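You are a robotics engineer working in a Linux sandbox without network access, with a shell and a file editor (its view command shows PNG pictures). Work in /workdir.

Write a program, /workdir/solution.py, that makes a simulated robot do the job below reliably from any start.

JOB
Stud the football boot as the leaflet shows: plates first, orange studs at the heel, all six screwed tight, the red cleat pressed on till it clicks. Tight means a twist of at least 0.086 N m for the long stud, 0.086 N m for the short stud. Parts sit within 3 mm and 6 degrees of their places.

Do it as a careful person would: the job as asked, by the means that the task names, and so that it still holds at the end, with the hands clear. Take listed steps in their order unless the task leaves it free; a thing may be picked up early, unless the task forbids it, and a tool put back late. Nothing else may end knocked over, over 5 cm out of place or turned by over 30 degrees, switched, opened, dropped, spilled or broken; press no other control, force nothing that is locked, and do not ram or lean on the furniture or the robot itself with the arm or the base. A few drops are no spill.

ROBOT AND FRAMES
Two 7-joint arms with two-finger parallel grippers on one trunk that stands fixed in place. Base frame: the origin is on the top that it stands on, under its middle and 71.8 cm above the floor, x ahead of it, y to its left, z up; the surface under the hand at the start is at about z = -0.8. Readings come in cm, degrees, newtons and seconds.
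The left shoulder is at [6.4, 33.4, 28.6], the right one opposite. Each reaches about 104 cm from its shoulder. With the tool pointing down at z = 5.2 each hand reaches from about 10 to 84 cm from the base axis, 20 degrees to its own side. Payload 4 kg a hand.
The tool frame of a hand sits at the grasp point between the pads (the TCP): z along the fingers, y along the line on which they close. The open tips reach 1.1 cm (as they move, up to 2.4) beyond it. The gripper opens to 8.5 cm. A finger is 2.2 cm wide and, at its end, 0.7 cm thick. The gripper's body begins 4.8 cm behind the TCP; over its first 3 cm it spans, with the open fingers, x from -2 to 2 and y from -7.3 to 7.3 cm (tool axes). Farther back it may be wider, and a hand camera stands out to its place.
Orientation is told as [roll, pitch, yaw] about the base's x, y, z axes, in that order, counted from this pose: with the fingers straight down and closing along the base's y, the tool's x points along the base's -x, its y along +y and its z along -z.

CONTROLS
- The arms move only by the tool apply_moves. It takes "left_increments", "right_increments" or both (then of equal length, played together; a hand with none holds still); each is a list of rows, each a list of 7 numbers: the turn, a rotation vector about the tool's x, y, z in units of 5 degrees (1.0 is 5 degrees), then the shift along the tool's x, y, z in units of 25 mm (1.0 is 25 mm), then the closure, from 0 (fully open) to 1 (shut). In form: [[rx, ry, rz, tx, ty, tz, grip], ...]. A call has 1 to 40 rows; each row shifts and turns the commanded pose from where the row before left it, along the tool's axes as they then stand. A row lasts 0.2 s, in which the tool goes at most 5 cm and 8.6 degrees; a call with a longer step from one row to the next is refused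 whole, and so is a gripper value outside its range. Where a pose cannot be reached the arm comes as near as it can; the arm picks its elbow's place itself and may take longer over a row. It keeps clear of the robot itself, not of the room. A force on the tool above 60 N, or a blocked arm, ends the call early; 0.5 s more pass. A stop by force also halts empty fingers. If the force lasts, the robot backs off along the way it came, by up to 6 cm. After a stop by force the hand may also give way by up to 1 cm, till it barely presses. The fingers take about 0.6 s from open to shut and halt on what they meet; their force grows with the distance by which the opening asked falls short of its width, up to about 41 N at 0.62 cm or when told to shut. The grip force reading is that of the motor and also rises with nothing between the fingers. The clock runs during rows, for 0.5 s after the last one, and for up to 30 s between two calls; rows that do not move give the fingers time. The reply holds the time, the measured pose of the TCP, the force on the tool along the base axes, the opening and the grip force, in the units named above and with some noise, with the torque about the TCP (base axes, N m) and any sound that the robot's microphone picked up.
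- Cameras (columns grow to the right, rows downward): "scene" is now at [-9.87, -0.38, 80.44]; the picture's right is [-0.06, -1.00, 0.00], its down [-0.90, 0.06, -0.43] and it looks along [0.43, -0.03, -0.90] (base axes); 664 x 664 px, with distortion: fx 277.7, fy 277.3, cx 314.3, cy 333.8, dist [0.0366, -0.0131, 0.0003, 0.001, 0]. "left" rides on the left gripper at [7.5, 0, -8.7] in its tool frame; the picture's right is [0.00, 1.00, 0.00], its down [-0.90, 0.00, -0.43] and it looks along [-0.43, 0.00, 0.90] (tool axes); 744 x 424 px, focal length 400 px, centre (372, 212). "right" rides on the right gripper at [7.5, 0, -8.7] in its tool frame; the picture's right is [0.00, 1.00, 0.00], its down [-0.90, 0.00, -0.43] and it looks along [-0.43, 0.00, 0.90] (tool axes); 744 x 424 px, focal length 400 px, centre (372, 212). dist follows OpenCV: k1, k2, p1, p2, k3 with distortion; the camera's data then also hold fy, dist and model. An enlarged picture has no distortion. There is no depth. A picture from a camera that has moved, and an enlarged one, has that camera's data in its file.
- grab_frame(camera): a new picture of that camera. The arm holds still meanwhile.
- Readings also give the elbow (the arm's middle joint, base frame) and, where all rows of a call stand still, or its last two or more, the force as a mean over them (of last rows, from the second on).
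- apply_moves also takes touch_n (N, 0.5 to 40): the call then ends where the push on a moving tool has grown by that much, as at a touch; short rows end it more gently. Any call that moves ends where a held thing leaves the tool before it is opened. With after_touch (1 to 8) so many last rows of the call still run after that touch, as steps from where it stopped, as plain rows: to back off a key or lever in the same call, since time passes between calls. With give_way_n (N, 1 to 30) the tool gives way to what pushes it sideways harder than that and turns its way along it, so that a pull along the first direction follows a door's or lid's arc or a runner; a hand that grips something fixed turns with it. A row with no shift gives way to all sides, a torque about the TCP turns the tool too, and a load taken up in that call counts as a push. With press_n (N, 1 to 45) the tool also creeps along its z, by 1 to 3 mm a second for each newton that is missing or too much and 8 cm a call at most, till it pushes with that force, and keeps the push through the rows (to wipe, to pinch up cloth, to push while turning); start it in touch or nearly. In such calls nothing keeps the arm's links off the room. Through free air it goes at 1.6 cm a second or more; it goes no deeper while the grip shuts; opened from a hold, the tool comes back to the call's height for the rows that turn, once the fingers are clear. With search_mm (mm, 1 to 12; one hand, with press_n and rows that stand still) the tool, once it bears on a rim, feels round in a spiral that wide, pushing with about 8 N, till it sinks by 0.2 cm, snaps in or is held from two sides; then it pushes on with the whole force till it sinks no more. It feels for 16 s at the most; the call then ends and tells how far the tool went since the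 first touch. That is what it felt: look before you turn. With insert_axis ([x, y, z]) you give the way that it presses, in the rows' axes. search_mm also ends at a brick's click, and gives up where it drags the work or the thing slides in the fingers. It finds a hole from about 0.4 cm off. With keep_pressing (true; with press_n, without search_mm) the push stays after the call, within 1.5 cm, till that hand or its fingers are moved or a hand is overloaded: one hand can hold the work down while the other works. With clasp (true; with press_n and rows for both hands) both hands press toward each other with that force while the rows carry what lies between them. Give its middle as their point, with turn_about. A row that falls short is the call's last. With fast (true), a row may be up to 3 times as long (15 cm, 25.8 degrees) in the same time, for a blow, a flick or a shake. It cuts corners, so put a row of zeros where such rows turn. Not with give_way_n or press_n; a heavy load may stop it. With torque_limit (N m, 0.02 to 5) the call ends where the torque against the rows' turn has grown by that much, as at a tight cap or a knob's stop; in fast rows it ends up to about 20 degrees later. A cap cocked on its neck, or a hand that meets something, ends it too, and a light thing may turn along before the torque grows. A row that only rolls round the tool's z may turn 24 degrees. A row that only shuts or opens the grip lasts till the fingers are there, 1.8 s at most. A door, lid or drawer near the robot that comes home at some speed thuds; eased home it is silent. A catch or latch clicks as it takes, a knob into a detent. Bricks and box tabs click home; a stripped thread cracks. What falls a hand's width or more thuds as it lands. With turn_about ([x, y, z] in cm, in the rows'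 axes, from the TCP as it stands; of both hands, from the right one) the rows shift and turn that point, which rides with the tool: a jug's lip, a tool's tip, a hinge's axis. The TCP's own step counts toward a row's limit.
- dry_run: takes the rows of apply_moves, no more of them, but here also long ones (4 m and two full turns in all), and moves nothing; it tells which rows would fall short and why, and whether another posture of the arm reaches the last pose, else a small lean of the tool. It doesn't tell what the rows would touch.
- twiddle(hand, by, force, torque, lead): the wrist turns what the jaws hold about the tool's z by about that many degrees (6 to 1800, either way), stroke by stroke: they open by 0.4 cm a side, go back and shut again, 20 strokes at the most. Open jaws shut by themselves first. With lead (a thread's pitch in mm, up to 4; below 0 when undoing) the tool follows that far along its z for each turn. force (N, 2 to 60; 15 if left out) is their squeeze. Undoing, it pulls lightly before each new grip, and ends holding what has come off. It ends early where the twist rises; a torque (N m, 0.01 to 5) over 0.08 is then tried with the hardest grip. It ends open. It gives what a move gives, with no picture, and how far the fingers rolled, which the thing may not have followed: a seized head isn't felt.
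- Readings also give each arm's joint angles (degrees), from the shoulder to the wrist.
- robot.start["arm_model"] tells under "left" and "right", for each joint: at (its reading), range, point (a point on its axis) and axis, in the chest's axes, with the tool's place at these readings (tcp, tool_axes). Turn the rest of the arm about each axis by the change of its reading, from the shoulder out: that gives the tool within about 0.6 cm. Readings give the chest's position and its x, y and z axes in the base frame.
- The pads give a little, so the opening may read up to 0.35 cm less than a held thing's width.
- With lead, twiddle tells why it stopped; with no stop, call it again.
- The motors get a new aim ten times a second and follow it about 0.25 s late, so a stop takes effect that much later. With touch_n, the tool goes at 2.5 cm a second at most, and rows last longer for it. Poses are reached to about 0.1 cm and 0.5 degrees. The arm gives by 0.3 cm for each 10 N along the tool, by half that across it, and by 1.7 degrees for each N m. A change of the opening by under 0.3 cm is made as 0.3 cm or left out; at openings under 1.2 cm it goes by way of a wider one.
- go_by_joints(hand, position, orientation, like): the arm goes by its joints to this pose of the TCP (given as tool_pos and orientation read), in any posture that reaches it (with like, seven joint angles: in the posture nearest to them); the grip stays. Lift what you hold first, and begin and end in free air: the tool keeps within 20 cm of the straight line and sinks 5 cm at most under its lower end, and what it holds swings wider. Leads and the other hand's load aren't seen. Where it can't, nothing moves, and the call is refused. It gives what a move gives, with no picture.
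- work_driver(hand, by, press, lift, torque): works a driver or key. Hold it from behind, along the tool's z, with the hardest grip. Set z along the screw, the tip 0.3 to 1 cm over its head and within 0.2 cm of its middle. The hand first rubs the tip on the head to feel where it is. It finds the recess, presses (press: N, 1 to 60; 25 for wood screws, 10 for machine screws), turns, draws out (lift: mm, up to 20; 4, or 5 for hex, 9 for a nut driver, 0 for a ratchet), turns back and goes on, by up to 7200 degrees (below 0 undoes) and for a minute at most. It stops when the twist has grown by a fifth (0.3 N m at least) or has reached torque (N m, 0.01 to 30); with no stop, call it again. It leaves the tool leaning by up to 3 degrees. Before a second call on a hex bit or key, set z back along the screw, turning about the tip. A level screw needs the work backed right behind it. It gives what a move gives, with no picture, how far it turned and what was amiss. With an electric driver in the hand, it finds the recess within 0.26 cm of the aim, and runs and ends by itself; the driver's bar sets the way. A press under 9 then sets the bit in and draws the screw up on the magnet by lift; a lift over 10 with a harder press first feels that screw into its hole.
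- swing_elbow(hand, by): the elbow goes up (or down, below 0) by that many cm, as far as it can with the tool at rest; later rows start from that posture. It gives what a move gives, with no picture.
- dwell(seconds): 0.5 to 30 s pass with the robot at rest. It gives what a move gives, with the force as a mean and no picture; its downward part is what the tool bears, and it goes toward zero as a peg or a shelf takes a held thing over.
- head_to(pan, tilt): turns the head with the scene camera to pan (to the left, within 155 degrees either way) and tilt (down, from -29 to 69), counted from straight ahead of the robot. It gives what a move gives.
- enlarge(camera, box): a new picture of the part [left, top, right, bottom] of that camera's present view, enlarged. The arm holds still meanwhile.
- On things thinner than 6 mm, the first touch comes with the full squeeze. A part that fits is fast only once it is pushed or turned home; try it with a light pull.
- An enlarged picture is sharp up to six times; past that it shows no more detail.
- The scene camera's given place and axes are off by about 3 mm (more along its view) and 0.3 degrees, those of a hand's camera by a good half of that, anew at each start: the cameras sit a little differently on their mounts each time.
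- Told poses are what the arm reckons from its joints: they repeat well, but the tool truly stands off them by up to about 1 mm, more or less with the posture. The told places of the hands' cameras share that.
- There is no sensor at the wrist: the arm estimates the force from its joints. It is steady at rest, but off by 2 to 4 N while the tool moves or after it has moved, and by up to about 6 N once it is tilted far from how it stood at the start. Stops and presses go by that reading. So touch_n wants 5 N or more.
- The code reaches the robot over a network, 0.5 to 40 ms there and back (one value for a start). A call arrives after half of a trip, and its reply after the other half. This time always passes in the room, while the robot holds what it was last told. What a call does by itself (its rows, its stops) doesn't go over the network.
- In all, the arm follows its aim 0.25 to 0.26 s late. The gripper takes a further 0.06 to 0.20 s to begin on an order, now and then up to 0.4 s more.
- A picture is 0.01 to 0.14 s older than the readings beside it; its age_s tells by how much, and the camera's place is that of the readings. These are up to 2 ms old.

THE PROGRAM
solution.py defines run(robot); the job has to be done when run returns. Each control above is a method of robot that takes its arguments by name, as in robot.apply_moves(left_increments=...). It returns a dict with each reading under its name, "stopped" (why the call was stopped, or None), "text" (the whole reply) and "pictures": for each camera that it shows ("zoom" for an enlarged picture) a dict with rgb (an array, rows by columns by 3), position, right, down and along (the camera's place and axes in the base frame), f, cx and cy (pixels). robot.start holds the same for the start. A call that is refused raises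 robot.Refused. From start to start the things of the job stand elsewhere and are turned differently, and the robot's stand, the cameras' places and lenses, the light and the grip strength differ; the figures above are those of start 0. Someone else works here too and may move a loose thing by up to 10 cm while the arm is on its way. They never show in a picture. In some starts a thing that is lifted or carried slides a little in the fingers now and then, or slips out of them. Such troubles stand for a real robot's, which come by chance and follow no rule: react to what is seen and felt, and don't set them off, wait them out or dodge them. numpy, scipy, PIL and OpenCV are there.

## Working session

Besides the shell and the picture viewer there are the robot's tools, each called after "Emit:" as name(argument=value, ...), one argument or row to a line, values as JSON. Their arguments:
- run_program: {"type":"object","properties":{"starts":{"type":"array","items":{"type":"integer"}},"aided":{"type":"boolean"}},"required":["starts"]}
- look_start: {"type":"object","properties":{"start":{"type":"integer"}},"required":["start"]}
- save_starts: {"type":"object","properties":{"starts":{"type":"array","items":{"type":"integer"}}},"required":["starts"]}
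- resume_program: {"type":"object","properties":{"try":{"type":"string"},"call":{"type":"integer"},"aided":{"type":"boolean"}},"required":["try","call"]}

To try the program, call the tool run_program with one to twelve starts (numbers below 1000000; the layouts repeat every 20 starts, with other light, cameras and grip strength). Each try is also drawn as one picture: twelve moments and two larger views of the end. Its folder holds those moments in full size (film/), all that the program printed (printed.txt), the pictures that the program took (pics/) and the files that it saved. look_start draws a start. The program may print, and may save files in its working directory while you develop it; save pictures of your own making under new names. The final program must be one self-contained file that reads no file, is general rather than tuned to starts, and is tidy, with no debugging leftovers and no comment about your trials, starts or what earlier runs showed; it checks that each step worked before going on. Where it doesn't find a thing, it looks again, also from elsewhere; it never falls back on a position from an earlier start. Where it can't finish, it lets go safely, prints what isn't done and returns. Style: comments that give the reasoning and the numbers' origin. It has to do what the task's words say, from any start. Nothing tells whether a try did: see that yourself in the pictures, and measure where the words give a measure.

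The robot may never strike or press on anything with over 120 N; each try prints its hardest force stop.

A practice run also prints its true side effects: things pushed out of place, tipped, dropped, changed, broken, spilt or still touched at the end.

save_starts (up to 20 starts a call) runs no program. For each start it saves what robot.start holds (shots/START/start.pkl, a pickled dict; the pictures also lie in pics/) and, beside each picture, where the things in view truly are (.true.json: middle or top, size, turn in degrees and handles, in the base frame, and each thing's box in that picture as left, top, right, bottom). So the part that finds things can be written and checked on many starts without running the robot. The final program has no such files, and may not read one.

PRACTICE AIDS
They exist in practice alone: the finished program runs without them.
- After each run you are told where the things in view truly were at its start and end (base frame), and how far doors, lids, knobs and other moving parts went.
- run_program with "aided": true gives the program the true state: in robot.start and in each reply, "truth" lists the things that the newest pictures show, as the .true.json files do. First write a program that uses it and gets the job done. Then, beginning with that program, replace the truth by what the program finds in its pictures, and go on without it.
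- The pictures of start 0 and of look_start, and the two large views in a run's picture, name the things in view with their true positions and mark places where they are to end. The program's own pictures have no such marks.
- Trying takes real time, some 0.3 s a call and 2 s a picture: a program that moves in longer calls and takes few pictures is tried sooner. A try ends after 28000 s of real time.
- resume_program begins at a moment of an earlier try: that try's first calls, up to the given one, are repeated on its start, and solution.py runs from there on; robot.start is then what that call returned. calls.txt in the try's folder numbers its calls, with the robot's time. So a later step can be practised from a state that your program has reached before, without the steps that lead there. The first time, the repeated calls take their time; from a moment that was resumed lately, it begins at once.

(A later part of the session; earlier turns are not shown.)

```bash
cd /workdir && cat src/j_job.py
```

```text
# ---------------------------------------------------------------- the job

HOVER = 2.8     # drawn back this far along the fingers, a part does not hide its post from the hand's camera


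class Job:
    def __init__(self, robot):
        self.robot = robot
        self.hands = [Hand(robot, "right"), Hand(robot, "left")]
        self.scene = Scene(robot)
        self.grasp = None       # the grasp in force, if a hand holds a part
        self.failed = []        # the grasps that did not work
        self.troubles = Trouble, robot.Refused

    # ------------------------------------------------------------ getting about

    def park(self, but=None):
        for hand in sorted(self.hands, key=lambda hand: hand.aim_p[2]):
            if hand is not but:
                hand.park()

    def go(self, hand, p, R, way=UP):
        """Go to a pose from above. The way across is the lowest clear one, so nothing can fall far."""
        self.park(but=hand)
        obstacles = self.scene.obstacles()
        posture = hand.chain.posture(p, R)
        for z in (9, OVER_BOOT, 25, 28, CRUISE):
            z = max(z, p[2], min(hand.aim_p[2], CRUISE))
            start, end = above(hand.aim_p, max(z, hand.aim_p[2]), hand.way), above(p, z, way)
            goal = hand.chain.lifted(posture, p, R, z, way)
            if goal is not None and obstacles.is_clear(hand.route(start, end, R, goal)):
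                break
        else:
            # The way round by the parking place leads over everything.
            if not self.grasp:
                hand.park()
        hand.travel(end, R, goal)
        if p[2] < SOLE_HEIGHT:
            # Down among the things on the table, not all of which are known, the hand goes by feel.
            if z > OVER_BOOT:
                hand.move(above(p, OVER_BOOT, way), R)
            hand.way = way
            hand.move(p, R, step=0.5, touch_n=15)
        elif np.linalg.norm(hand.aim_p - p) > 0.2:
            hand.move(p, R)
        if np.linalg.norm(hand.p - p) > 0.6:
            raise Trouble(f"the {hand.name} hand was stopped on its way")

    def survey(self):
        self.park()
        self.scene.survey()

    # ------------------------------------------------------------ the boot

    def find_boot(self, hand):
        scene = self.scene
        middle = scene.boot[:3]
        self.go(hand, *looking_at(middle, hand.easy_yaw(middle, scene.boot[3] + 90), CRUISE + 3))
        if not scene.find(hand.look(), SOLE, range(0, 360, 3), 0.5):
            raise Trouble("the boot is not where it was")

    def touch(self, hand, point, opening, above):
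        """The height at which the finger tips meet something within `above` cm of a point on the boot."""
        R = down(hand.easy_yaw(point, self.scene.boot[3] + 90))
        self.go(hand, point + (TIP + above + 2) * UP, R)
        hand.set_jaws(opening)
        hand.move(point + (TIP + above) * UP, R)
        if not hand.feel(2 * above):
            raise Trouble("the fingers met nothing")
        return hand.p[2] - TIP

    def calibrate(self, hand):
        """Feel the sole's height, and learn how the hand's camera truly sits on its mount.

        The posts must come out at the same places from three sides and from higher up.
        """
        TAG[0] = "cal"  #DEV
        scene = self.scene
        self.find_boot(hand)
        hand.sole = self.touch(hand, scene.on_boot(ARCH), 1.3, above=1.3)
        scene.set_sole(hand.sole)
        hand.rise(5)
        hand.set_jaws(WIDE_OPEN)
        pins = Shape(scene.pins(), spacing=0.08)
        marks = np.array([pin.mean(0) for pin in pins.solids])
        views, seen = [], []
        for side, height in ((0, 28), (-100, 10), (0, 10), (100, 10)):
            middle = scene.on_boot(marks.mean(0))
            self.go(hand, *looking_at(middle, hand.easy_yaw(middle) + side, hand.sole + height))
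            view = hand.look(middle, 16)
            # As yet the camera may show the boot up to 1.5 cm too near or too far.
            x, share = max((scene.sight_boot(view, lift, 0.5) for lift in np.linspace(-1.5, 1.5, 7)),
                           key=lambda sight: sight[1])
            note("pin", x, x - scene.boot, share)  #DEV
            if share < 0.4:
                raise Trouble("the boot's posts are not to be made out")
            views.append(view)
            seen.append(view.project(marks @ turn(UP, x[3]).T + x[:3]))
            scene.places[SOLE] = np.r_[x[:2], hand.sole, x[3]]

        def locate(x, view):
            R, eye = view.corrected(x[4:])
            return R.T @ turn(UP, x[3]), R.T @ (x[:3] - eye)

        def misses(x):
            out = [view.pixels(placed([marks], *locate(x, view))[0]) - pixels for view, pixels in zip(views, seen)]
            return np.r_[np.ravel(out), (x - told) / spread]

        # The mount is off by about 0.2 cm, more along the view, and 0.2 degrees.
        told, spread = np.r_[scene.boot, np.zeros(6)], np.array([1, 1, FIXED, 3, 0.2, 0.2, 0.7, 0.2, 0.2, 0.2])
        x = least_squares(misses, told).x
        for shape in (Shape(SOLE.solids[:2] + pins.solids), pins):
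            x, shares = fit_edges([(view, shape, locate) for view in views], x, spread, [0.1, 0.07, 0.06, 0.06])
        note("cal", hand.name, x, shares)  #DEV
        if not shares.min() > 0.35:
            raise Trouble("the pictures of the boot do not agree")
        scene.places[SOLE], hand.mount = x[:4], x[4:]
        hand.white = scene.white_in(views[0])

    def prepare(self):
        scene = self.scene
        self.survey()
        by_head, view = scene.boot[:3], scene.views[0]
        for hand in self.hands:
            if not hand.mount.any():
                self.calibrate(hand)
        error = scene.boot[:3] - view.on_level(view.project(by_head), scene.boot[2])
        note("head error", error, scene.white, [h.white for h in self.hands])  #DEV
        if np.linalg.norm(error) < 2:
            scene.mount[:3] += error @ view.R

    # ------------------------------------------------------------ fetching a part

    def viewpoints(self, hand, spot):
        """Two poses, best at right angles, from which the hand's camera sees a spot; or none."""
        obstacles, poses = self.scene.obstacles(), {}
        for yaw in range(0, 360, 20):
            p, R = looking_at(spot, yaw, CRUISE)
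            if obstacles.in_sight(spot, p + R @ CAMERA) and min(obstacles.room(p, R, WIDE_OPEN)) > 4:
                q = hand.chain.posture(p, R)
                if q is not None and min(arm.reach(p) for arm in self.hands) > 19:
                    poses[yaw] = p, R, strain(hand, q)
        pair = min(((a, b) for a, b in itertools.combinations(poses, 2) if abs(wrap(a - b)) >= 40), default=(),
                   key=lambda ab: abs(abs(wrap(ab[0] - ab[1])) - 90) / 40 + poses[ab[0]][2] + poses[ab[1]][2])
        return [poses[yaw][:2] for yaw in pair]

    def measure(self, kind, spot):
        """Look at a spot from two sides. Gives the part there, or None, and the views."""
        for hand in nearer_first(self.hands, spot):
            views = []
            for pose in self.viewpoints(hand, spot):
                self.go(hand, *pose)
                if hand.opening < WIDE_OPEN:
                    hand.set_jaws(WIDE_OPEN)
                views.append(hand.look(spot, 5 + 2 * kind.radius))
            if views:
                return (measure_plate if isinstance(kind, Plate) else measure_round)(views, kind, spot), views
        return None, []

    def spots_to_try(self, kind):
        """Spots where the head saw the kind's colour; then those seen by a hand, from all round the boot."""
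        scene = self.scene
        yield from scene.likely_spots(kind)[:4]
        for offset in ([12, 0, 0], [0, -22, 0], [0, 22, 0], [-12, 0, 0], [0, -44, 0], [0, 44, 0]):
            at = at_height(scene.boot, scene.table) + offset
            hand = nearer_first(self.hands, at)[0]
            self.go(hand, *looking_at(at, hand.easy_yaw(at), CRUISE))
            hand.set_jaws(WIDE_OPEN)
            scene.spot_parts(hand.look())
            yield from scene.likely_spots(kind)[:3]

    def examine(self, kind, spot):
        """Measure what is at a spot and note it in the scene. Gives the part there, or None, and the views."""
        scene = self.scene
        TAG[0] = "measure " + kind.name  #DEV
        part, views = self.measure(kind, spot)
        # The edge of the boot's black stand can pass for the black plate.
        if part is None or distance(scene.obstacles().large, [part.middle])[0] < 0.4:
            scene.false.append((kind, spot))
            scene.loose = [item for item in scene.loose if item[1] is not spot]
            return None, views
        part = scene.grounded(part)
        scene.single_out(spot, part)
        return part, views

    def find_part(self, kind):
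        TAG[0] = "survey"  #DEV
        self.survey()
        note("loose", [(k.name[:5], *np.round(s, 1).tolist()) for k, s in self.scene.loose])  #DEV
        for spot in self.spots_to_try(kind):
            part, views = self.examine(kind, spot)
            if part:
                return part, views
        self.scene.false = [item for item in self.scene.false if item[0] is not kind]
        raise Trouble(f"no loose {kind.name} is to be seen")

    def tool_over(self, hand, site, grasp):
        """The tool's axes for putting a part on its site."""
        heading = self.scene.boot[3]
        if isinstance(site.kind, Plate):
            heading += 180 * (grasp.frame[:, 0] @ level(heading) < 0)
        else:
            # Closing along the boot keeps the fingers off the plate's rib.
            heading = hand.easy_yaw(self.scene.on_boot(site.at), heading + 90)
        return turn(UP, heading) @ grasp.hold.R

    def pick(self, grasp, views):
        """Close on the part and lift it. Gives the part in the tool's frame."""
        hand, part, kind = grasp.hand, grasp.part, grasp.part.kind
        TAG[0] = "pick " + kind.name  #DEV
        self.park(but=hand)
        hand.set_jaws(grasp.opening)
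        self.go(hand, grasp.p + 4 * grasp.way, grasp.R, grasp.way)
        # A last look from near: someone may have moved the part meanwhile.
        lean = FIXED if part.tilt < 0.01 else 2
        near = hand.look(part.middle, 4 + 2 * kind.radius)
        now, share = fit_part(views + [near], part, [0.2, 0.2, 0.2, lean, lean, 5], [0.2, 0.12, 0.07, 0.07])
        note("near", now.middle, now.middle - part.middle, share, colour_share(near, now))  #DEV
        if share < 0.13 or colour_share(near, now) < 0.3:
            raise Trouble(f"the {kind.name} is no longer where it was")
        now = self.scene.grounded(now).shifted((hand.sole - self.scene.boot[2]) * UP)
        p = grasp.p + now.middle - part.middle
        hand.settle(p + (kind.height + 0.3) * hand.way, grasp.R)
        # Where the fingers have been stopped short before, a shallower hold has to do.
        short = 0.45 if self.scene.setbacks(part.middle) else 0.25
        if hand.feel(hand.p[2] - p[2], step=0.15) and hand.p[2] - p[2] > short:
            raise Trouble(f"the fingers met something beside the {kind.name}")
        hand.set_jaws(0.0)
        note("closed", hand.p - p, hand.gap)  #DEV
        if isinstance(kind, Lump):
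            grasp.width = max(hand.gap, 1.0)
        if not hand.holds(grasp.width):
            hand.set_jaws(grasp.opening)
            raise Trouble(f"the fingers missed the {kind.name}")
        # The closing jaws have squared the part up and centred it between them.
        held = Part(kind, grasp.hold.R.T, hand.R.T @ (now.t - hand.p) * [1, 0, 1])
        self.grasp = grasp
        # The parts weigh next to nothing: one that pulls back is caught on the boot.
        if hand.move(hand.aim_p + 1.5 * hand.way, step=0.25, touch_n=12):
            self.let_go(0.65)
            raise Trouble(f"the {kind.name} is stuck")
        return held

    def set_down(self):
        """Lower the held part till it touches, however it has shifted in the fingers, and let go."""
        grasp, hand = self.grasp, self.grasp.hand
        p, R, way = grasp.release
        if not hand.is_empty():
            self.go(hand, p + 1.5 * way, R, way)
        if not hand.is_empty() and hand.feel(1.6, step=0.08):
            hand.rise(0.05)
        note("set down", hand.p - p, hand.gap)  #DEV
        self.let_go(1.5)
        hand.rise(3, step=1.0)

    def let_go(self, play):
        self.grasp.hand.set_jaws(self.grasp.width + play)
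        self.grasp = None

    def liking(self, site, obstacles, hand, grasp):
        """Marks against a grasp that is like one that failed, or that would strain the arm over the site."""
        mark = sum(4 * (abs(other.R[:, 1] @ grasp.R[:, 1]) > 0.9) + 3 * (other.R[:, 2] @ grasp.R[:, 2] > 0.97)
                   for other in self.failed if np.linalg.norm(other.part.middle - grasp.part.middle) < 1.5)
        if not grasp.hold.direct:
            return -mark
        p, R = self.scene.on_boot(site.at) + (TIP + 1) * UP, self.tool_over(hand, site, grasp)
        room = min(obstacles.room(p + height * UP, R, grasp.opening)[1] for height in (4, 10))
        q = obstacles.posture(hand, p, R) if room > 1.5 else None
        return -np.inf if q is None else -mark - strain(hand, q)

    def push(self, hand, p, R, way, shift):
        """Put the shut fingers down behind a part and push it along, till it meets something at the latest."""
        note("push", hand.name, p, R[:, 2], way, shift)  #DEV
        hand.set_jaws(0.0)
        self.go(hand, p + 1.5 * way, R, way)
        if hand.feel(1.7, step=0.08):
            hand.rise(0.05)
        hand.move(hand.aim_p + shift, step=0.25, touch_n=12)
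        note("pushed", hand.p - p)  #DEV
        hand.rise(3, step=1.0)

    def make_room(self, part, planner):
        """Push away a part that cannot be got, in another way each time.

        The first time, and where no push seems possible, see from near what really lies around it.
        """
        pushes = list(itertools.islice(planner.pushes(part), self.scene.setbacks(part.middle)))
        if pushes:
            return self.push(*pushes[-1])
        for kind, spot in list(self.scene.loose):
            if np.linalg.norm(spot - part.middle) < 7 + kind.radius:
                self.examine(kind, spot)

    def fetch(self, site):
        """Take a part for the site in a direct hold; one that has fallen over is stood up first."""
        kind, scene = site.kind, self.scene
        for _ in range(6):
            part, views = self.find_part(kind)
            obstacles = scene.obstacles()
            planner = Planner(scene, self.hands, functools.partial(self.liking, site, obstacles))
            grasp = planner.plan(part) or planner.plan(part.as_lump())
            grasp and note("grasp", grasp.hand.name, grasp.p, grasp.R[:, 2], grasp.R[:, 0], grasp.worth, grasp.opening, {k: v for k, v in vars(grasp.hold).items() if k not in ("R", "grip")}, obstacles.way_in(grasp.p, grasp.R, grasp.opening), grasp.release and (grasp.release[0], grasp.release[1][:, 2]))  #DEV
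            try:
                if grasp is None or scene.setbacks(part.middle) == 3:
                    self.make_room(part, planner)
                    raise Trouble(f"the fingers cannot get at the {kind.name}")
                held = self.pick(grasp, views)
            except Trouble:
                scene.awkward.append(part.middle)
                self.failed += [grasp] if grasp else []
                raise
            if grasp.hold.direct:
                return held
            self.set_down()
        raise Trouble(f"the {kind.name} does not stay upright")

    # ------------------------------------------------------------ putting it on

    def line_up(self, site, held):
        """Hover over the site and see in one picture how the part sits in the fingers and where the posts are.

        Gives the tool's pose that would have the part seated, the part in the tool's frame, and its colour_share.
        """
        scene, grasp, hand, kind = self.scene, self.grasp, self.grasp.hand, site.kind
        TAG[0] = "hover " + kind.name  #DEV

        def seated():
            R = self.tool_over(hand, site, grasp)
            return scene.on_boot(site.at) - R @ held.t, R

        for _ in range(4):
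            p, R = seated()
            if hand.holds(grasp.width):
                self.go(hand, p + (POST_HEIGHT - site.at[2]) * UP - HOVER * R[:, 2], R)
            if not hand.holds(grasp.width):
                raise Trouble(f"the {kind.name} has slipped in the fingers")
            view = hand.look(scene.on_boot(site.at) + 1.5 * UP, 10)
            guess = held.moved(hand.R, hand.p)
            part = fit_held(view, guess, hand.R)
            held, share = part.moved(hand.R.T, -hand.R.T @ hand.p), colour_share(view, part)
            note("in hand", hand.R.T @ (part.t - guess.t), part.middle, share, hand.gap, self.robot.near(part.middle))  #DEV
            view.paint(view.free, part.solids, 0, 0.1 * view.scale(part.t))
            if not scene.pin_boot(view, hand.sole):
                self.find_boot(hand)
            elif np.linalg.norm(seated()[0] - p) < 0.5:
                return *seated(), held, share
        raise Trouble("the boot's posts are not to be made out")

    def put_on(self, site, held):
        """Lower the part over its posts or peg as far as it goes by itself, and let go."""
        grasp, hand, kind = self.grasp, self.grasp.hand, site.kind
        top = (PEG_HEIGHT if kind is CLEAT else POST_HEIGHT) - site.at[2]
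        rest = THREAD if site.plate else BEAD if kind is CLEAT else 0
        p, R, held, share = self.line_up(site, held)

        def is_straight():
            """A stud that has met the post's rim may tip over in the fingers; its cone then hides its colour."""
            part = held.moved(hand.R, hand.p)
            view = hand.look(part.middle, 10)
            note("straight", share, colour_share(view, fit_held(view, part, hand.R)))  #DEV
            return colour_share(view, fit_held(view, part, hand.R)) > 0.55 * share

        # The hole finds the post from 1.2 mm off. Along the pads, where pictures tell least, a new try aims anew.
        nudge = (0, -0.09, 0.09)[site.tries % 3] * level(heading_of(R[:, 0]))
        site.tries += 1
        hand.settle(p + nudge + (top + 0.3) * UP, R)
        note("settled", (hand.p - p) @ turn(UP, heading_of(R[:, 0])))  #DEV
        hand.feel(0.7)
        note("touch", (hand.p - p) @ turn(UP, heading_of(R[:, 0])), self.robot.near(p - 2 * UP))  #DEV
        if not (hand.p[2] - p[2] < top - 0.05 and hand.is_caught() and is_straight()):
            # Should the part have taken after all, it would lift the boot: so it is drawn back by feel.
            if not hand.feel(-1.0) and hand.holds(grasp.width):
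                raise Trouble(f"the {kind.name} did not go on")
        if hand.p[2] - p[2] > rest + 0.1:
            hand.feel(hand.p[2] - p[2] - rest + 0.15)
        note("down", hand.p - p, self.robot.near(p - 2 * UP))  #DEV
        self.let_go(0.65)
        site.filled = True
        hand.rise(2.5, step=1.0)

    def is_on(self, hand, site):
        """Look whether the part is at its site, and where the boot now is."""
        scene = self.scene
        TAG[0] = "check " + site.kind.name  #DEV
        for _ in range(2):
            at = scene.on_boot(site.at)
            self.go(hand, *looking_at(at, hand.easy_yaw(at, scene.boot[3] + 90), at[2] + 10))
            hand.set_jaws(WIDE_OPEN)
            view = hand.look(at, 14)
            whole = view.free.copy()
            view.paint(view.free, site.part.moved(*scene.pose(SOLE)).solids, 0, 0.3 * view.scale(at))
            if scene.pin_boot(view, hand.sole):
                break
            self.find_boot(hand)
        else:
            raise Trouble("the boot is not to be made out from near")
        view.free, guess = whole, site.part.moved(*scene.pose(SOLE))
        part, share = fit_part([view], guess, [0.3, 0.3, FIXED, FIXED, FIXED, 20 if site.plate else 3],
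                               [0.3, 0.2, 0.1, 0.07])
        note("is on", part.t - guess.t, share, colour_share(view, part), self.robot.near(part.middle))  #DEV
        return np.linalg.norm(part.t - guess.t) < 0.3 and share > 0.3 and colour_share(view, part) > 0.25

    def confirm(self, hand, site):
        if not self.is_on(hand, site):
            site.clear()
            raise Trouble(f"the {site.name} is not in its place")

    def top_of(self, site):
        return self.scene.on_boot(site.at) + site.kind.height * UP

    def press_home(self, hand, site):
        """Push on the cleat's top with the shut fingers; push fits take up to 45 N."""
        self.touch(hand, self.top_of(site), 0.0, above=0.8)
        for force in (25, 45, 45):
            if not any(arm.clicked for arm in self.hands):
                hand.press(force)
        hand.rise(3)
        if not any(arm.clicked for arm in self.hands):
            raise Trouble("the cleat did not click")

    def check_seat(self, hand, site):
        """Feel whether the part is right down; at worst it would stand 1 cm higher, on top of the posts."""
        excess = self.touch(hand, self.top_of(site), 0.0, above=1.2) - self.top_of(site)[2]
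        note("height", excess)  #DEV
        hand.rise(3)
        if excess > 0.2:
            site.fast, site.filled = False, not isinstance(site.kind, Plate)
            raise Trouble(f"the {site.name} stands {10 * excess:.1f} mm too high")

    def fit(self, site):
        hand = self.hands[0]
        if not site.filled:
            held = self.fetch(site)
            hand = self.grasp.hand
            for arm in self.hands:
                arm.clicked = False
            self.put_on(site, held)
        self.confirm(hand, site)
        if site.plate and not site.fast:
            hand.set_jaws(Spanner.LOOSE)
            post = self.scene.on_boot(site.at)
            self.go(hand, post + (TIP + 3) * UP, down(hand.easy_yaw(post)))
            Spanner(hand, self.scene, site).tighten()
            site.fast = True
            self.confirm(hand, site)
        if site.kind is CLEAT and not site.fast:
            self.press_home(hand, site)
            site.fast = True
        self.check_seat(hand, site)
        site.done = True

    def make_safe(self):
        """Put down whatever is still held: where it came from, or else on what is under it."""
        for _ in range(3):
            if self.grasp:
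                with contextlib.suppress(*self.troubles):
                    self.grasp.hand.rise(3)
                    self.set_down()
        if self.grasp:
            self.grasp.hand.feel(self.grasp.hand.p[2] - TIP - self.scene.table, step=0.08)
            self.let_go(1.5)

    # ------------------------------------------------------------ the whole job

    def persist(self, step, *arguments):
        """Try a step several times. Gives None once it has worked, else what went wrong last."""
        for _ in range(5):
            try:
                self.make_safe()
                return step(*arguments)
            except self.troubles as trouble:
                reason = str(trouble)
                print("T:", re.sub("the |fingers|plate|out of|is to be seen|where it was", "", reason[:150]), end=";")  #DEV
                note("TROUBLE", reason)  #DEV
        return reason

    def run(self):
        sites = self.scene.sites
        unprepared = self.persist(self.prepare)
        reasons = dict.fromkeys(sites, unprepared or "its plate is missing")
        plates = {site.kind: site for site in sites if isinstance(site.kind, Plate)}
        for _, step in itertools.groupby(sites, lambda site: type(site.kind)):
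            # Each step gets a second round, since taking one part away may have made room at another.
            for site in list(step) * 2:
                if sites.index(site) in SKIP or 0 <= STOP < sites.index(site): continue  #DEV
                if not (unprepared or site.done or site.plate and not plates[site.plate].done):
                    note("SITE", site.name)  #DEV
                    reasons[site] = self.persist(self.fit, site)
        unparked = self.persist(self.park)
        for site in sites:
            if sites.index(site) in SKIP or 0 <= STOP < sites.index(site): continue  #DEV
            if not site.done:
                print(f"Not done: the {site.name} ({reasons[site]}).")
        if unparked:
            print(f"Not done: taking the hands away ({unparked}).")


def run(robot):
    Job(robot).run()
```

```bash
cd /workdir && sed -n 12,22p runs/054_start616/trace.txt | cut -c1-260; echo ...; sed -n 38,48p runs/054_start616/trace.txt | cut -c1-420; sed -n 1,24p runs/054_start616/notes.txt | cut -c1-260; grep -n "def feel" -A32 src/c_hand.py
```

```text
12 enlarge scene 
13 enlarge scene 
14 enlarge scene 
15 40.9 apply r 24  [31.64,6.44,36.01] [0.1,-0.2,-179.1] F [0.8,0.2,-1.5] T 0.03 g 8.52 0.1 q [52,22,-8,69,3,89,-58] footb [24.8,4.8,7.3] y-89.0 t0 
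16 grab_frame right cal
17 42.5 apply r 5  [24.64,9.84,33.06] [0.2,0.3,-179.6] F [-1.6,0.7,0.0] T 0.08 g 8.52 0.1 q [60,22,-10,75,4,83,-69] footb [24.8,4.8,7.3] y-89.0 t0 
18 44.2 apply r 6  [24.67,9.86,20.18] [-0.2,-0.3,-179.6] F [1.1,0.8,-0.2] T 0.03 g 8.52 0.1 q [60,28,-10,91,5,62,-70] footb [24.8,4.8,7.3] y-89.0 t0 
19 45.8 apply r 2  [24.67,9.86,20.19] [-0.2,-0.3,-179.6] F [1.0,1.0,-0.3] T 0.03 g 1.27 0.0 q [60,28,-10,91,5,62,-70] footb [24.8,4.8,7.3] y-89.0 t0 
20 46.7 apply r 2  [24.65,9.91,18.18] [-0.2,-0.3,-179.6] F [0.9,-0.6,0.7] T 0.26 g 1.24 0.1 q [60,29,-10,93,5,58,-70] footb [24.8,4.8,7.3] y-89.0 t0 
21 55.3 apply r 40 {'touch_n': 5} [24.66,9.89,16.52] [-0.1,-0.3,-179.6] F [-0.7,-0.8,1.1] T 0.03 g 1.27 0.2 q [60,30,-9,94,5,56,-71] footb [24.8,4.8,7.3] y-89.0 t0 ['touch']
22 56.6 apply r 20 {'touch_n': 5} [24.67,9.93,16.55] [-0.2,-0.2,-179.6] F [-0.8,0.3,1.2] T -0.12 g 1.27 0.0 q [60,30,-9,94,5,56,-70] footb [24.8,4.8,7.3] y-89.0 t0 ['touch']
...
38 95.0 apply l 19  [31.78,6.2,35.93] [0.0,-0.2,-179.2] F [0.0,-1.3,-0.1] T -0.25 g 8.52 0.1 q [23,10,-28,87,4,84,-51] footb [24.8,4.8,7.3] y-89.0 t0 
39 grab_frame left cal
40 96.8 apply l 6  [24.83,9.96,32.89] [-0.2,0.0,-179.8] F [-1.0,-0.5,0.4] T -0.04 g 8.52 0.1 q [22,0,-28,103,0,78,-50] footb [24.8,4.8,7.3] y-89.0 t0 
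41 98.5 apply l 6  [24.8,9.86,19.8] [-0.2,0.0,-179.8] F [-1.3,-0.3,0.8] T -0.13 g 8.52 0.1 q [25,9,-29,120,6,52,-57] footb [24.8,4.8,7.3] y-89.0 t0 
42 100.2 apply l 2  [24.81,9.95,19.8] [0.0,0.0,-179.3] F [-1.4,-1.2,0.2] T -0.17 g 1.27 0.1 q [25,9,-29,121,5,52,-57] footb [24.8,4.8,7.3] y-89.0 t0 
43 101.1 apply l 2  [24.82,9.91,17.84] [0.0,-0.1,-179.3] F [-1.4,-1.9,0.7] T 0.0 g 1.27 0.1 q [26,11,-28,123,7,48,-59] footb [24.8,4.8,7.3] y-89.0 t0 
44 107.6 apply l 40 {'touch_n': 5} [24.89,9.89,16.64] [0.0,0.0,-179.3] F [-2.5,-1.6,-0.3] T -0.24 g 1.27 0.2 q [24,13,-30,124,9,45,-61] footb [24.8,4.8,7.3] y-89.0 t0 ['stopped in row 30 (left hand): the force on the tool passed its limit at 60 N (the readings are from after the stop); the commanded pose is now the measured one']
45 109.2 apply l 29 {'touch_n': 5} [24.82,9.88,16.62] [0.0,0.0,-179.3] F [-2.0,-1.2,-0.2] T -0.3 g 1.27 0.2 q [25,13,-30,124,9,45,-62] footb [24.8,4.8,7.3] y-89.0 t0 ['touch']
46 110.3 apply l 3  [24.84,9.97,21.57] [0.0,0.0,-179.3] F [-1.0,-0.6,-1.8] T -0.25 g 1.27 0.1 q [22,7,-31,119,4,55,-56] footb [24.8,4.8,7.3] y-89.0 t0 
47 111.8 apply l 2  [24.84,9.93,21.55] [0.0,0.0,-179.3] F [-0.9,-0.1,-1.0] T -0.23 g 8.47 0.0 q [22,7,-31,118,4,55,-56] footb [24.8,4.8,7.3] y-89.0 t0 
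48 114.0 apply l 8  [24.91,9.94,42.19] [0.1,0.0,-179.3] F [-1.4,0.4,0.1] T -0.18 g 8.47 0.0 q [20,-2,-29,87,-1,94,-50] footb [24.8,4.8,7.3] y-89.0 t0 
1 0s TEXT ['left hand out of reach, approached as far as the arm can: row 5 (row 5: joint 6 at its end (1 is at the shoulder); short by 2.0 cm and 1.0 degrees)']
8 16s TEXT ['right hand out of reach, approached as far as the arm can: row 1']
12 23s find 674 [ 24.77 6.33 14.43 270.94] 0.82
12 23s find 255 [ 40.47 -20.26 -0.5 -5.56] 1.0
12 23s find 272 [ 27.06 -19.45 -0.5 174.57] 1.0
12 23s find 248 [ 32.21 27.49 -0.5 175.33] 0.9
16 41s find 674 [ 24.72 6.09 14.43 270.55] 0.76
27 64s pin [ 24.8 5.87 14.32 270.85] [ 0.08 -0.21 0.22 0.3 ] 0.9
30 70s pin [ 24.7 6.08 14.33 271. ] [-0.1 0.21 0.23 0.15] 0.9
32 75s pin [ 24.84 5.96 14.33 270.73] [ 0.15 -0.12 0.23 -0.27] 0.85
34 80s pin [ 24.91 6.09 14.27 270.88] [0.07 0.13 0.17 0.15] 0.83
34 80s cal right [ 24.8 6.05 14.1 270.85 -0.07 -0.14 0.09 0.14 -0.02 0.02] [0.83 0.79 0.81 0.72]
36 83s TEXT ['right hand out of reach, approached as far as the arm can: row 1']
39 95s find 674 [ 24.89 6.14 14.1 270.44] 0.77
44 101s TEXT ['stopped in row 30 (left hand): the force on the tool passed its limit at 60 N (the readings are from after the stop); the commanded pose is now the measured one']
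50 116s pin [ 24.85 5.76 14.43 270.65] [-0.05 -0.38 0.26 0.21] 0.95
51 116s TEXT ['left hand out of reach, approached as far as the arm can: row 1']
54 124s pin [ 24.58 6.01 14.46 270.66] [-0.27 0.25 0.29 0.01] 0.82
56 129s pin [ 24.85 5.77 14.44 270.72] [ 0.27 -0.24 0.27 0.07] 0.9
58 133s pin [ 25.11 6.11 14.53 270.58] [ 0.26 0.34 0.36 -0.14] 0.84
58 133s cal left [ 24.82 6. 14.17 270.8 -0.09 0.05 0.34 -0.02 -0.04 -0.14] [0.82 0.76 0.83 0.83]
58 133s head error [-0.08 -0.36 0. ] [211.1 203.68 192.41] [([222.07, 192.5 , 173.01], dtype=float32), ([186.02, 181. , 173.31], dtype=float32)]
58 133s SITE green plate
58 133s STATE fit
149:    def feel(self, depth, step=0.05):
150-        """Go down by up to depth cm (up, below 0); True if something stops the tool on the way.
151-
152-        The force reading lags, so only slow rows end gently. It also jumps by some newtons when
153-        the joints turn round, so a stop counts as a touch only when a second push gets no farther.
154-        """
155-        goal, R, left = self.aim_p - depth * self.way, self.aim_R, np.inf
156-        for force in (5, 5, 6, 7, 7, 8):
157-            stopped = self.move(goal, R, step, touch_n=force)
158-            if not stopped:
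159-                return False
160-            if "row's line" in stopped:
161-                self.aim_p, self.aim_R = goal + (self.p[2] - goal[2]) * self.way, R
162-            before, left, step = left, (self.p[2] - goal[2]) * np.sign(depth), 0.05
163-            if before - left < 0.04:
164-                break
165-        return True
166-
167-    def is_caught(self):
168-        """Whether the held part resists a gentle push along the closing line, as it does on its post."""
169-        here = self.aim_p
170-        return any(self.move(here + way * self.aim_R[:, 1], step=0.05, touch_n=6) for way in (0.45, -0.45, 0))
171-
172-    def press(self, force):
173-        """Push straight down with that force, then ease off."""
174-        self.play([(self.aim_p, self.aim_R, self.opening)] * 10, press_n=force, insert_axis=(-self.aim_R[2]).tolist())
175-        self.aim_p, self.aim_R = self.p, self.R
176-
177-    def route(self, start, p, R, goal):
178-        """The poses that an even run of the joints to goal would pass, but without its sag."""
179-        ends = [(place - tcp, turn_between(tool, axes)) for place, axes, (tcp, tool, _, _)
180-                in ((start, self.aim_R, self.chain.forward(self.q)), (p, R, self.chain.forward(goal)))]
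181-
```

```bash
cd /workdir && grep -n "def measure_round" -B2 -A70 src/e_parts.py; grep -l "passed its limit" runs/0[2-5]*_start*/notes.txt | wc -l; ls -d runs/0[2-5]*_start* | wc -l; grep -H "passed its limit" runs/0[2-5]*_start*/trace.txt | cut -c1-170
```

```text
173-
174-
175:def measure_round(views, kind, near):
176-    """The stud or cleat near that point as two views show it, however it lies, or None."""
177-    masks = [min(patches(view, kind, near[2]), default=None,
178-                 key=lambda mask: np.linalg.norm(centroid(mask) - view.project(near))) for view in views]
179-    if any(mask is None for mask in masks):
180-        return None
181-    seen = [centroid(mask) for mask in masks]
182-    standing = Part(kind, np.eye(3), meeting_point(views, seen) - UP * kind.height / 2)
183-    guesses = []
184-    for tilt in range(0, 181, 15):
185-        for heading in np.linspace(0, 360, int(20 * np.sin(np.radians(tilt))) + 1, endpoint=False):
186-            part = standing.turned(turn(level(heading), tilt))
187-            pixels = [view.project(part.middle) + at - centroid(part.mask(view)) for view, at in zip(views, seen)]
188-            guesses.append(part.shifted(meeting_point(views, pixels) - part.middle))
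189-
190-    def match(part):
191-        return np.mean([overlap(part.mask(view), mask) for view, mask in zip(views, masks)])
192-
193-    # The outlines alone leave some poses in doubt: fit standing, upside down and the best others.
194-    chosen = [guesses[0], guesses[-1]]
195-    for part in sorted(guesses, key=match, reverse=True):
196-        if len(chosen) < 7 and all(part.R[:, 2] @ other.R[:, 2] < 0.9 for other in chosen):
197-            chosen.append(part)
198-
199-    def fitted(part):
200-        return fit_part(views, part, [0.5, 0.5, 0.5, 15, 15, 30], [0.25, 0.2, 0.15, 0.1, 0.07])
201-
202-    def worth(fit):
203-        part, share = fit
204-        return share + match(part) - 0.05 * sum(stray_edges(view, part) for view in views) + 0.1 * (part.tilt < 8)
205-
206-    # Turned over about its collar, a part keeps most of its outline: try the best two that way as well.
207-    fits = sorted(map(fitted, chosen), key=worth)
208-    fits += [fitted(part.flipped(kind.grips[0].band[1])) for part, _ in fits[-2:]]
209-    note(sorted([(round(worth((p, s)), 2), round(p.tilt)) for p, s in fits])[::-1][:4])  #DEV
210-    return finish(views, max(fits, key=worth)[0])
211-
212-
213-def finish(views, part):
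214-    """Fit finely, taking a nearly upright part to stand flat. None if the views show something else."""
215-    lean = 5.0
216-    if part.tilt < 8:
217-        part, lean = part.turned(part.R.T @ turn(UP, heading_of(part.R[:, 0]))), FIXED
218-    part, share = fit_part(views, part, [0.3, 0.3, 0.3, lean, lean, 20], [0.15, 0.1, 0.07, 0.07])
219-    colour = min(colour_share(view, part) for view in views)
220-    note(part.kind.name, part.middle, part.tilt, share, colour)  #DEV
221-    # Other things of a like colour bear out up to a third of a part's edges; the part itself half or more.
222-    return part if share > 0.4 and colour > (0.55 if part.kind is BLACK else 0.2) else None
7
116
runs/030_start205/trace.txt:305 577.3 apply l 10  [42.71,40.96,10.9] [0.4,0.2,165.2] F [-1.2,0.3,1.8] T -0.06 g 3.76 1.6 q [-10,25,4,116,-3,38,31] right [42.5,37.9,4.6] y
runs/030_start205/trace.txt:488 934.4 apply l 10  [42.78,40.2,10.3] [-9.3,1.8,-120.6] F [0.1,-0.1,3.9] T 0.04 g 1.84 0.0 q [9,30,21,112,-4,46,-47] right [41.9,37.5,4.5] y
runs/030_start211/trace.txt:43 106.9 apply l 40 {'touch_n': 5} [26.61,12.05,16.23] [0.0,0.1,172.5] F [-0.5,-1.2,3.3] T -0.09 g 1.28 0.5 q [44,11,-1,126,0,44,-38] footb [2
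runs/034_start301/trace.txt:41 99.2 apply l 29 {'touch_n': 5} [23.1,8.15,17.03] [-0.2,-0.1,-176.2] F [-0.9,0.6,0.9] T 0.02 g 1.28 0.0 q [53,11,-2,124,1,46,-60] footb [23.
runs/035_start301/trace.txt:1517 2573.2 apply r 9  [21.53,-7.72,19.07] [1.0,0.7,-177.9] F [-2.1,0.4,3.4] T -0.19 g 2.39 0.3 q [42,9,-20,122,5,51,-63] short [22.0,-9.2,16.
runs/039_start301/trace.txt:1502 2554.1 apply l 2  [24.84,10.27,20.68] [0.0,0.1,69.4] F [-1.6,0.4,-0.8] T -0.13 g 2.32 0.0 q [19,8,-35,120,6,53,54] long  [25.1,11.4,16.2]
runs/042_start301/trace.txt:1505 2549.5 apply l 10 {'press_n': 30} [25.51,10.69,19.59] [20.4,-0.6,-178.5] F [-2.4,0.3,1.4] T -0.03 g 0.0 24.8 q [16,1,-15,134,-29,38,-10] 
runs/042_start301/trace.txt:1547 2607.7 apply r 2  [27.53,-2.84,20.84] [0.0,0.1,148.2] F [-0.8,-0.2,0.1] T -0.14 g 2.32 0.2 q [51,15,-4,108,1,56,-88] short [27.5,-2.8,16.
runs/054_start616/trace.txt:44 107.6 apply l 40 {'touch_n': 5} [24.89,9.89,16.64] [0.0,0.0,-179.3] F [-2.5,-1.6,-0.3] T -0.24 g 1.27 0.2 q [24,13,-30,124,9,45,-61] footb 
```

```bash
cd /workdir && grep -H -o "passed its limit at [0-9]* N" runs/*/trace.txt | tail -20; ls runs/054_start615/pics | sed -n 1,400p | awk -F_ '$1>=205 && $1<=209 || $1>=288 && $1<=293' ; cat pv.py
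```

```text
runs/015_start0/trace.txt:passed its limit at 60 N
runs/015_start0/trace.txt:passed its limit at 60 N
runs/015_start3/trace.txt:passed its limit at 60 N
runs/015_start3/trace.txt:passed its limit at 60 N
runs/017_start0/trace.txt:passed its limit at 60 N
runs/018_start0/trace.txt:passed its limit at 60 N
runs/018_start0/trace.txt:passed its limit at 60 N
runs/018_start0/trace.txt:passed its limit at 60 N
runs/018_start0/trace.txt:passed its limit at 60 N
runs/018_start0/trace.txt:passed its limit at 60 N
runs/030_start205/trace.txt:passed its limit at 60 N
runs/030_start205/trace.txt:passed its limit at 60 N
runs/030_start211/trace.txt:passed its limit at 60 N
runs/034_start301/trace.txt:passed its limit at 60 N
runs/035_start301/trace.txt:passed its limit at 60 N
runs/039_start301/trace.txt:passed its limit at 60 N
runs/042_start301/trace.txt:passed its limit at 60 N
runs/042_start301/trace.txt:passed its limit at 60 N
runs/054_start616/trace.txt:passed its limit at 60 N
209_zoom.json
209_zoom.png
289_zoom.json
289_zoom.png
# pv.py run cols scale n1 n2 ... : montage of logged pictures
import sys,pickle,cv2,numpy as np
d=pickle.load(open('runs/'+sys.argv[1]+'/log.pkl','rb'))['log']; cols=int(sys.argv[2]); sc=float(sys.argv[3])
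ims=[]
for n in sys.argv[4:]:
    l=[l for l in d if l['n']==int(n)][0]; i=cv2.imdecode(l['pic']['rgb'],1)[...,::-1]
    i=cv2.resize(i,None,fx=sc,fy=sc,interpolation=cv2.INTER_AREA).copy(); cv2.putText(i,n+' '+l['tag'],(3,12),0,0.4,(0,255,255),1); ims.append(i)
H=max(i.shape[0] for i in ims);W=max(i.shape[1] for i in ims); m=np.zeros(((len(ims)+cols-1)//cols*H,cols*W,3),np.uint8)
for k,i in enumerate(ims): m[k//cols*H:k//cols*H+i.shape[0],k%cols*W:k%cols*W+i.shape[1]]=i
cv2.imwrite('pics/a.png',m); print(m.shape)
```

```bash
cd /workdir && sed -n '204,209p;246,251p;288,293p' runs/054_start615/trace.txt | cut -c1-150; python pv.py 054_start615 3 0.6 206 248 290 208 250 292
```

```text
204 413.4 swing r 0  [35.75,-62.69,47.9] [0.0,-0.2,135.1] F [1.0,-1.5,0.4] T 0.01 g 8.52 0.1 q [-24,18,35,55,-11,110,9] long  [33.7,-31.8,0.5] y-55.0 
205 416.9 apply r 15  [50.41,-22.3,32.96] [0.0,-0.4,160.2] F [2.2,-2.3,0.6] T 0.05 g 8.52 0.0 q [24,20,15,78,-6,83,-28] footb [56.2,-17.3,12.7] y-84.0
206 enlarge right measure red cleat
207 420.1 apply r 13  [45.08,-7.84,32.99] [0.0,0.0,-119.7] F [3.0,-3.3,-0.3] T -0.02 g 8.52 0.0 q [31,21,-2,76,1,83,27] footb [56.2,-17.3,12.7] y-84.0
208 enlarge right measure red cleat
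209 422.7 apply r 7  [45.07,-7.86,47.97] [0.0,0.0,-119.7] F [0.7,-1.4,-0.3] T -0.03 g 8.52 0.1 q [32,24,-2,43,1,112,27] green [28.9,-1.6,15.0] y-83.0 
246 enlarge scene survey
247 490.8 apply r 15  [50.45,-22.33,32.96] [0.2,-0.2,160.2] F [2.3,-2.0,-0.8] T -0.11 g 8.52 0.0 q [19,20,8,77,-3,83,-31] footb [56.2,-17.3,12.7] y-84
248 enlarge right measure red cleat
249 493.9 apply r 13  [45.23,-7.78,32.96] [0.3,0.0,-119.9] F [0.5,-3.2,0.3] T 0.05 g 8.52 0.0 q [26,22,-10,75,4,83,24] footb [56.2,-17.3,12.7] y-84.0 
250 enlarge right measure red cleat
251 496.5 apply r 7  [45.16,-7.83,48.0] [-0.1,0.0,-119.9] F [1.1,-2.4,0.1] T 0.01 g 8.52 0.1 q [28,25,-9,42,4,113,25] green [28.9,-1.6,15.0] y-83.0 t0
288 enlarge scene survey
289 564.5 apply r 15  [50.45,-22.27,32.94] [-0.1,0.0,160.0] F [1.3,-0.8,0.5] T 0.12 g 8.52 0.0 q [14,20,0,77,0,82,-33] footb [56.2,-17.3,12.7] y-84.0 
290 enlarge right measure red cleat
291 567.6 apply r 13  [45.21,-7.82,32.94] [0.1,-0.1,-120.0] F [3.3,-2.6,0.7] T 0.05 g 8.52 0.0 q [21,23,-19,75,7,83,21] footb [56.2,-17.3,12.7] y-84.0
292 enlarge right measure red cleat
293 570.3 apply r 2  [45.22,-7.83,32.96] [0.1,0.0,-120.0] F [3.1,-2.6,0.7] T 0.05 g 3.24 0.1 q [21,23,-19,75,7,83,21] footb [56.2,-17.3,12.7] y-84.0 t
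(508, 1338, 3)
```

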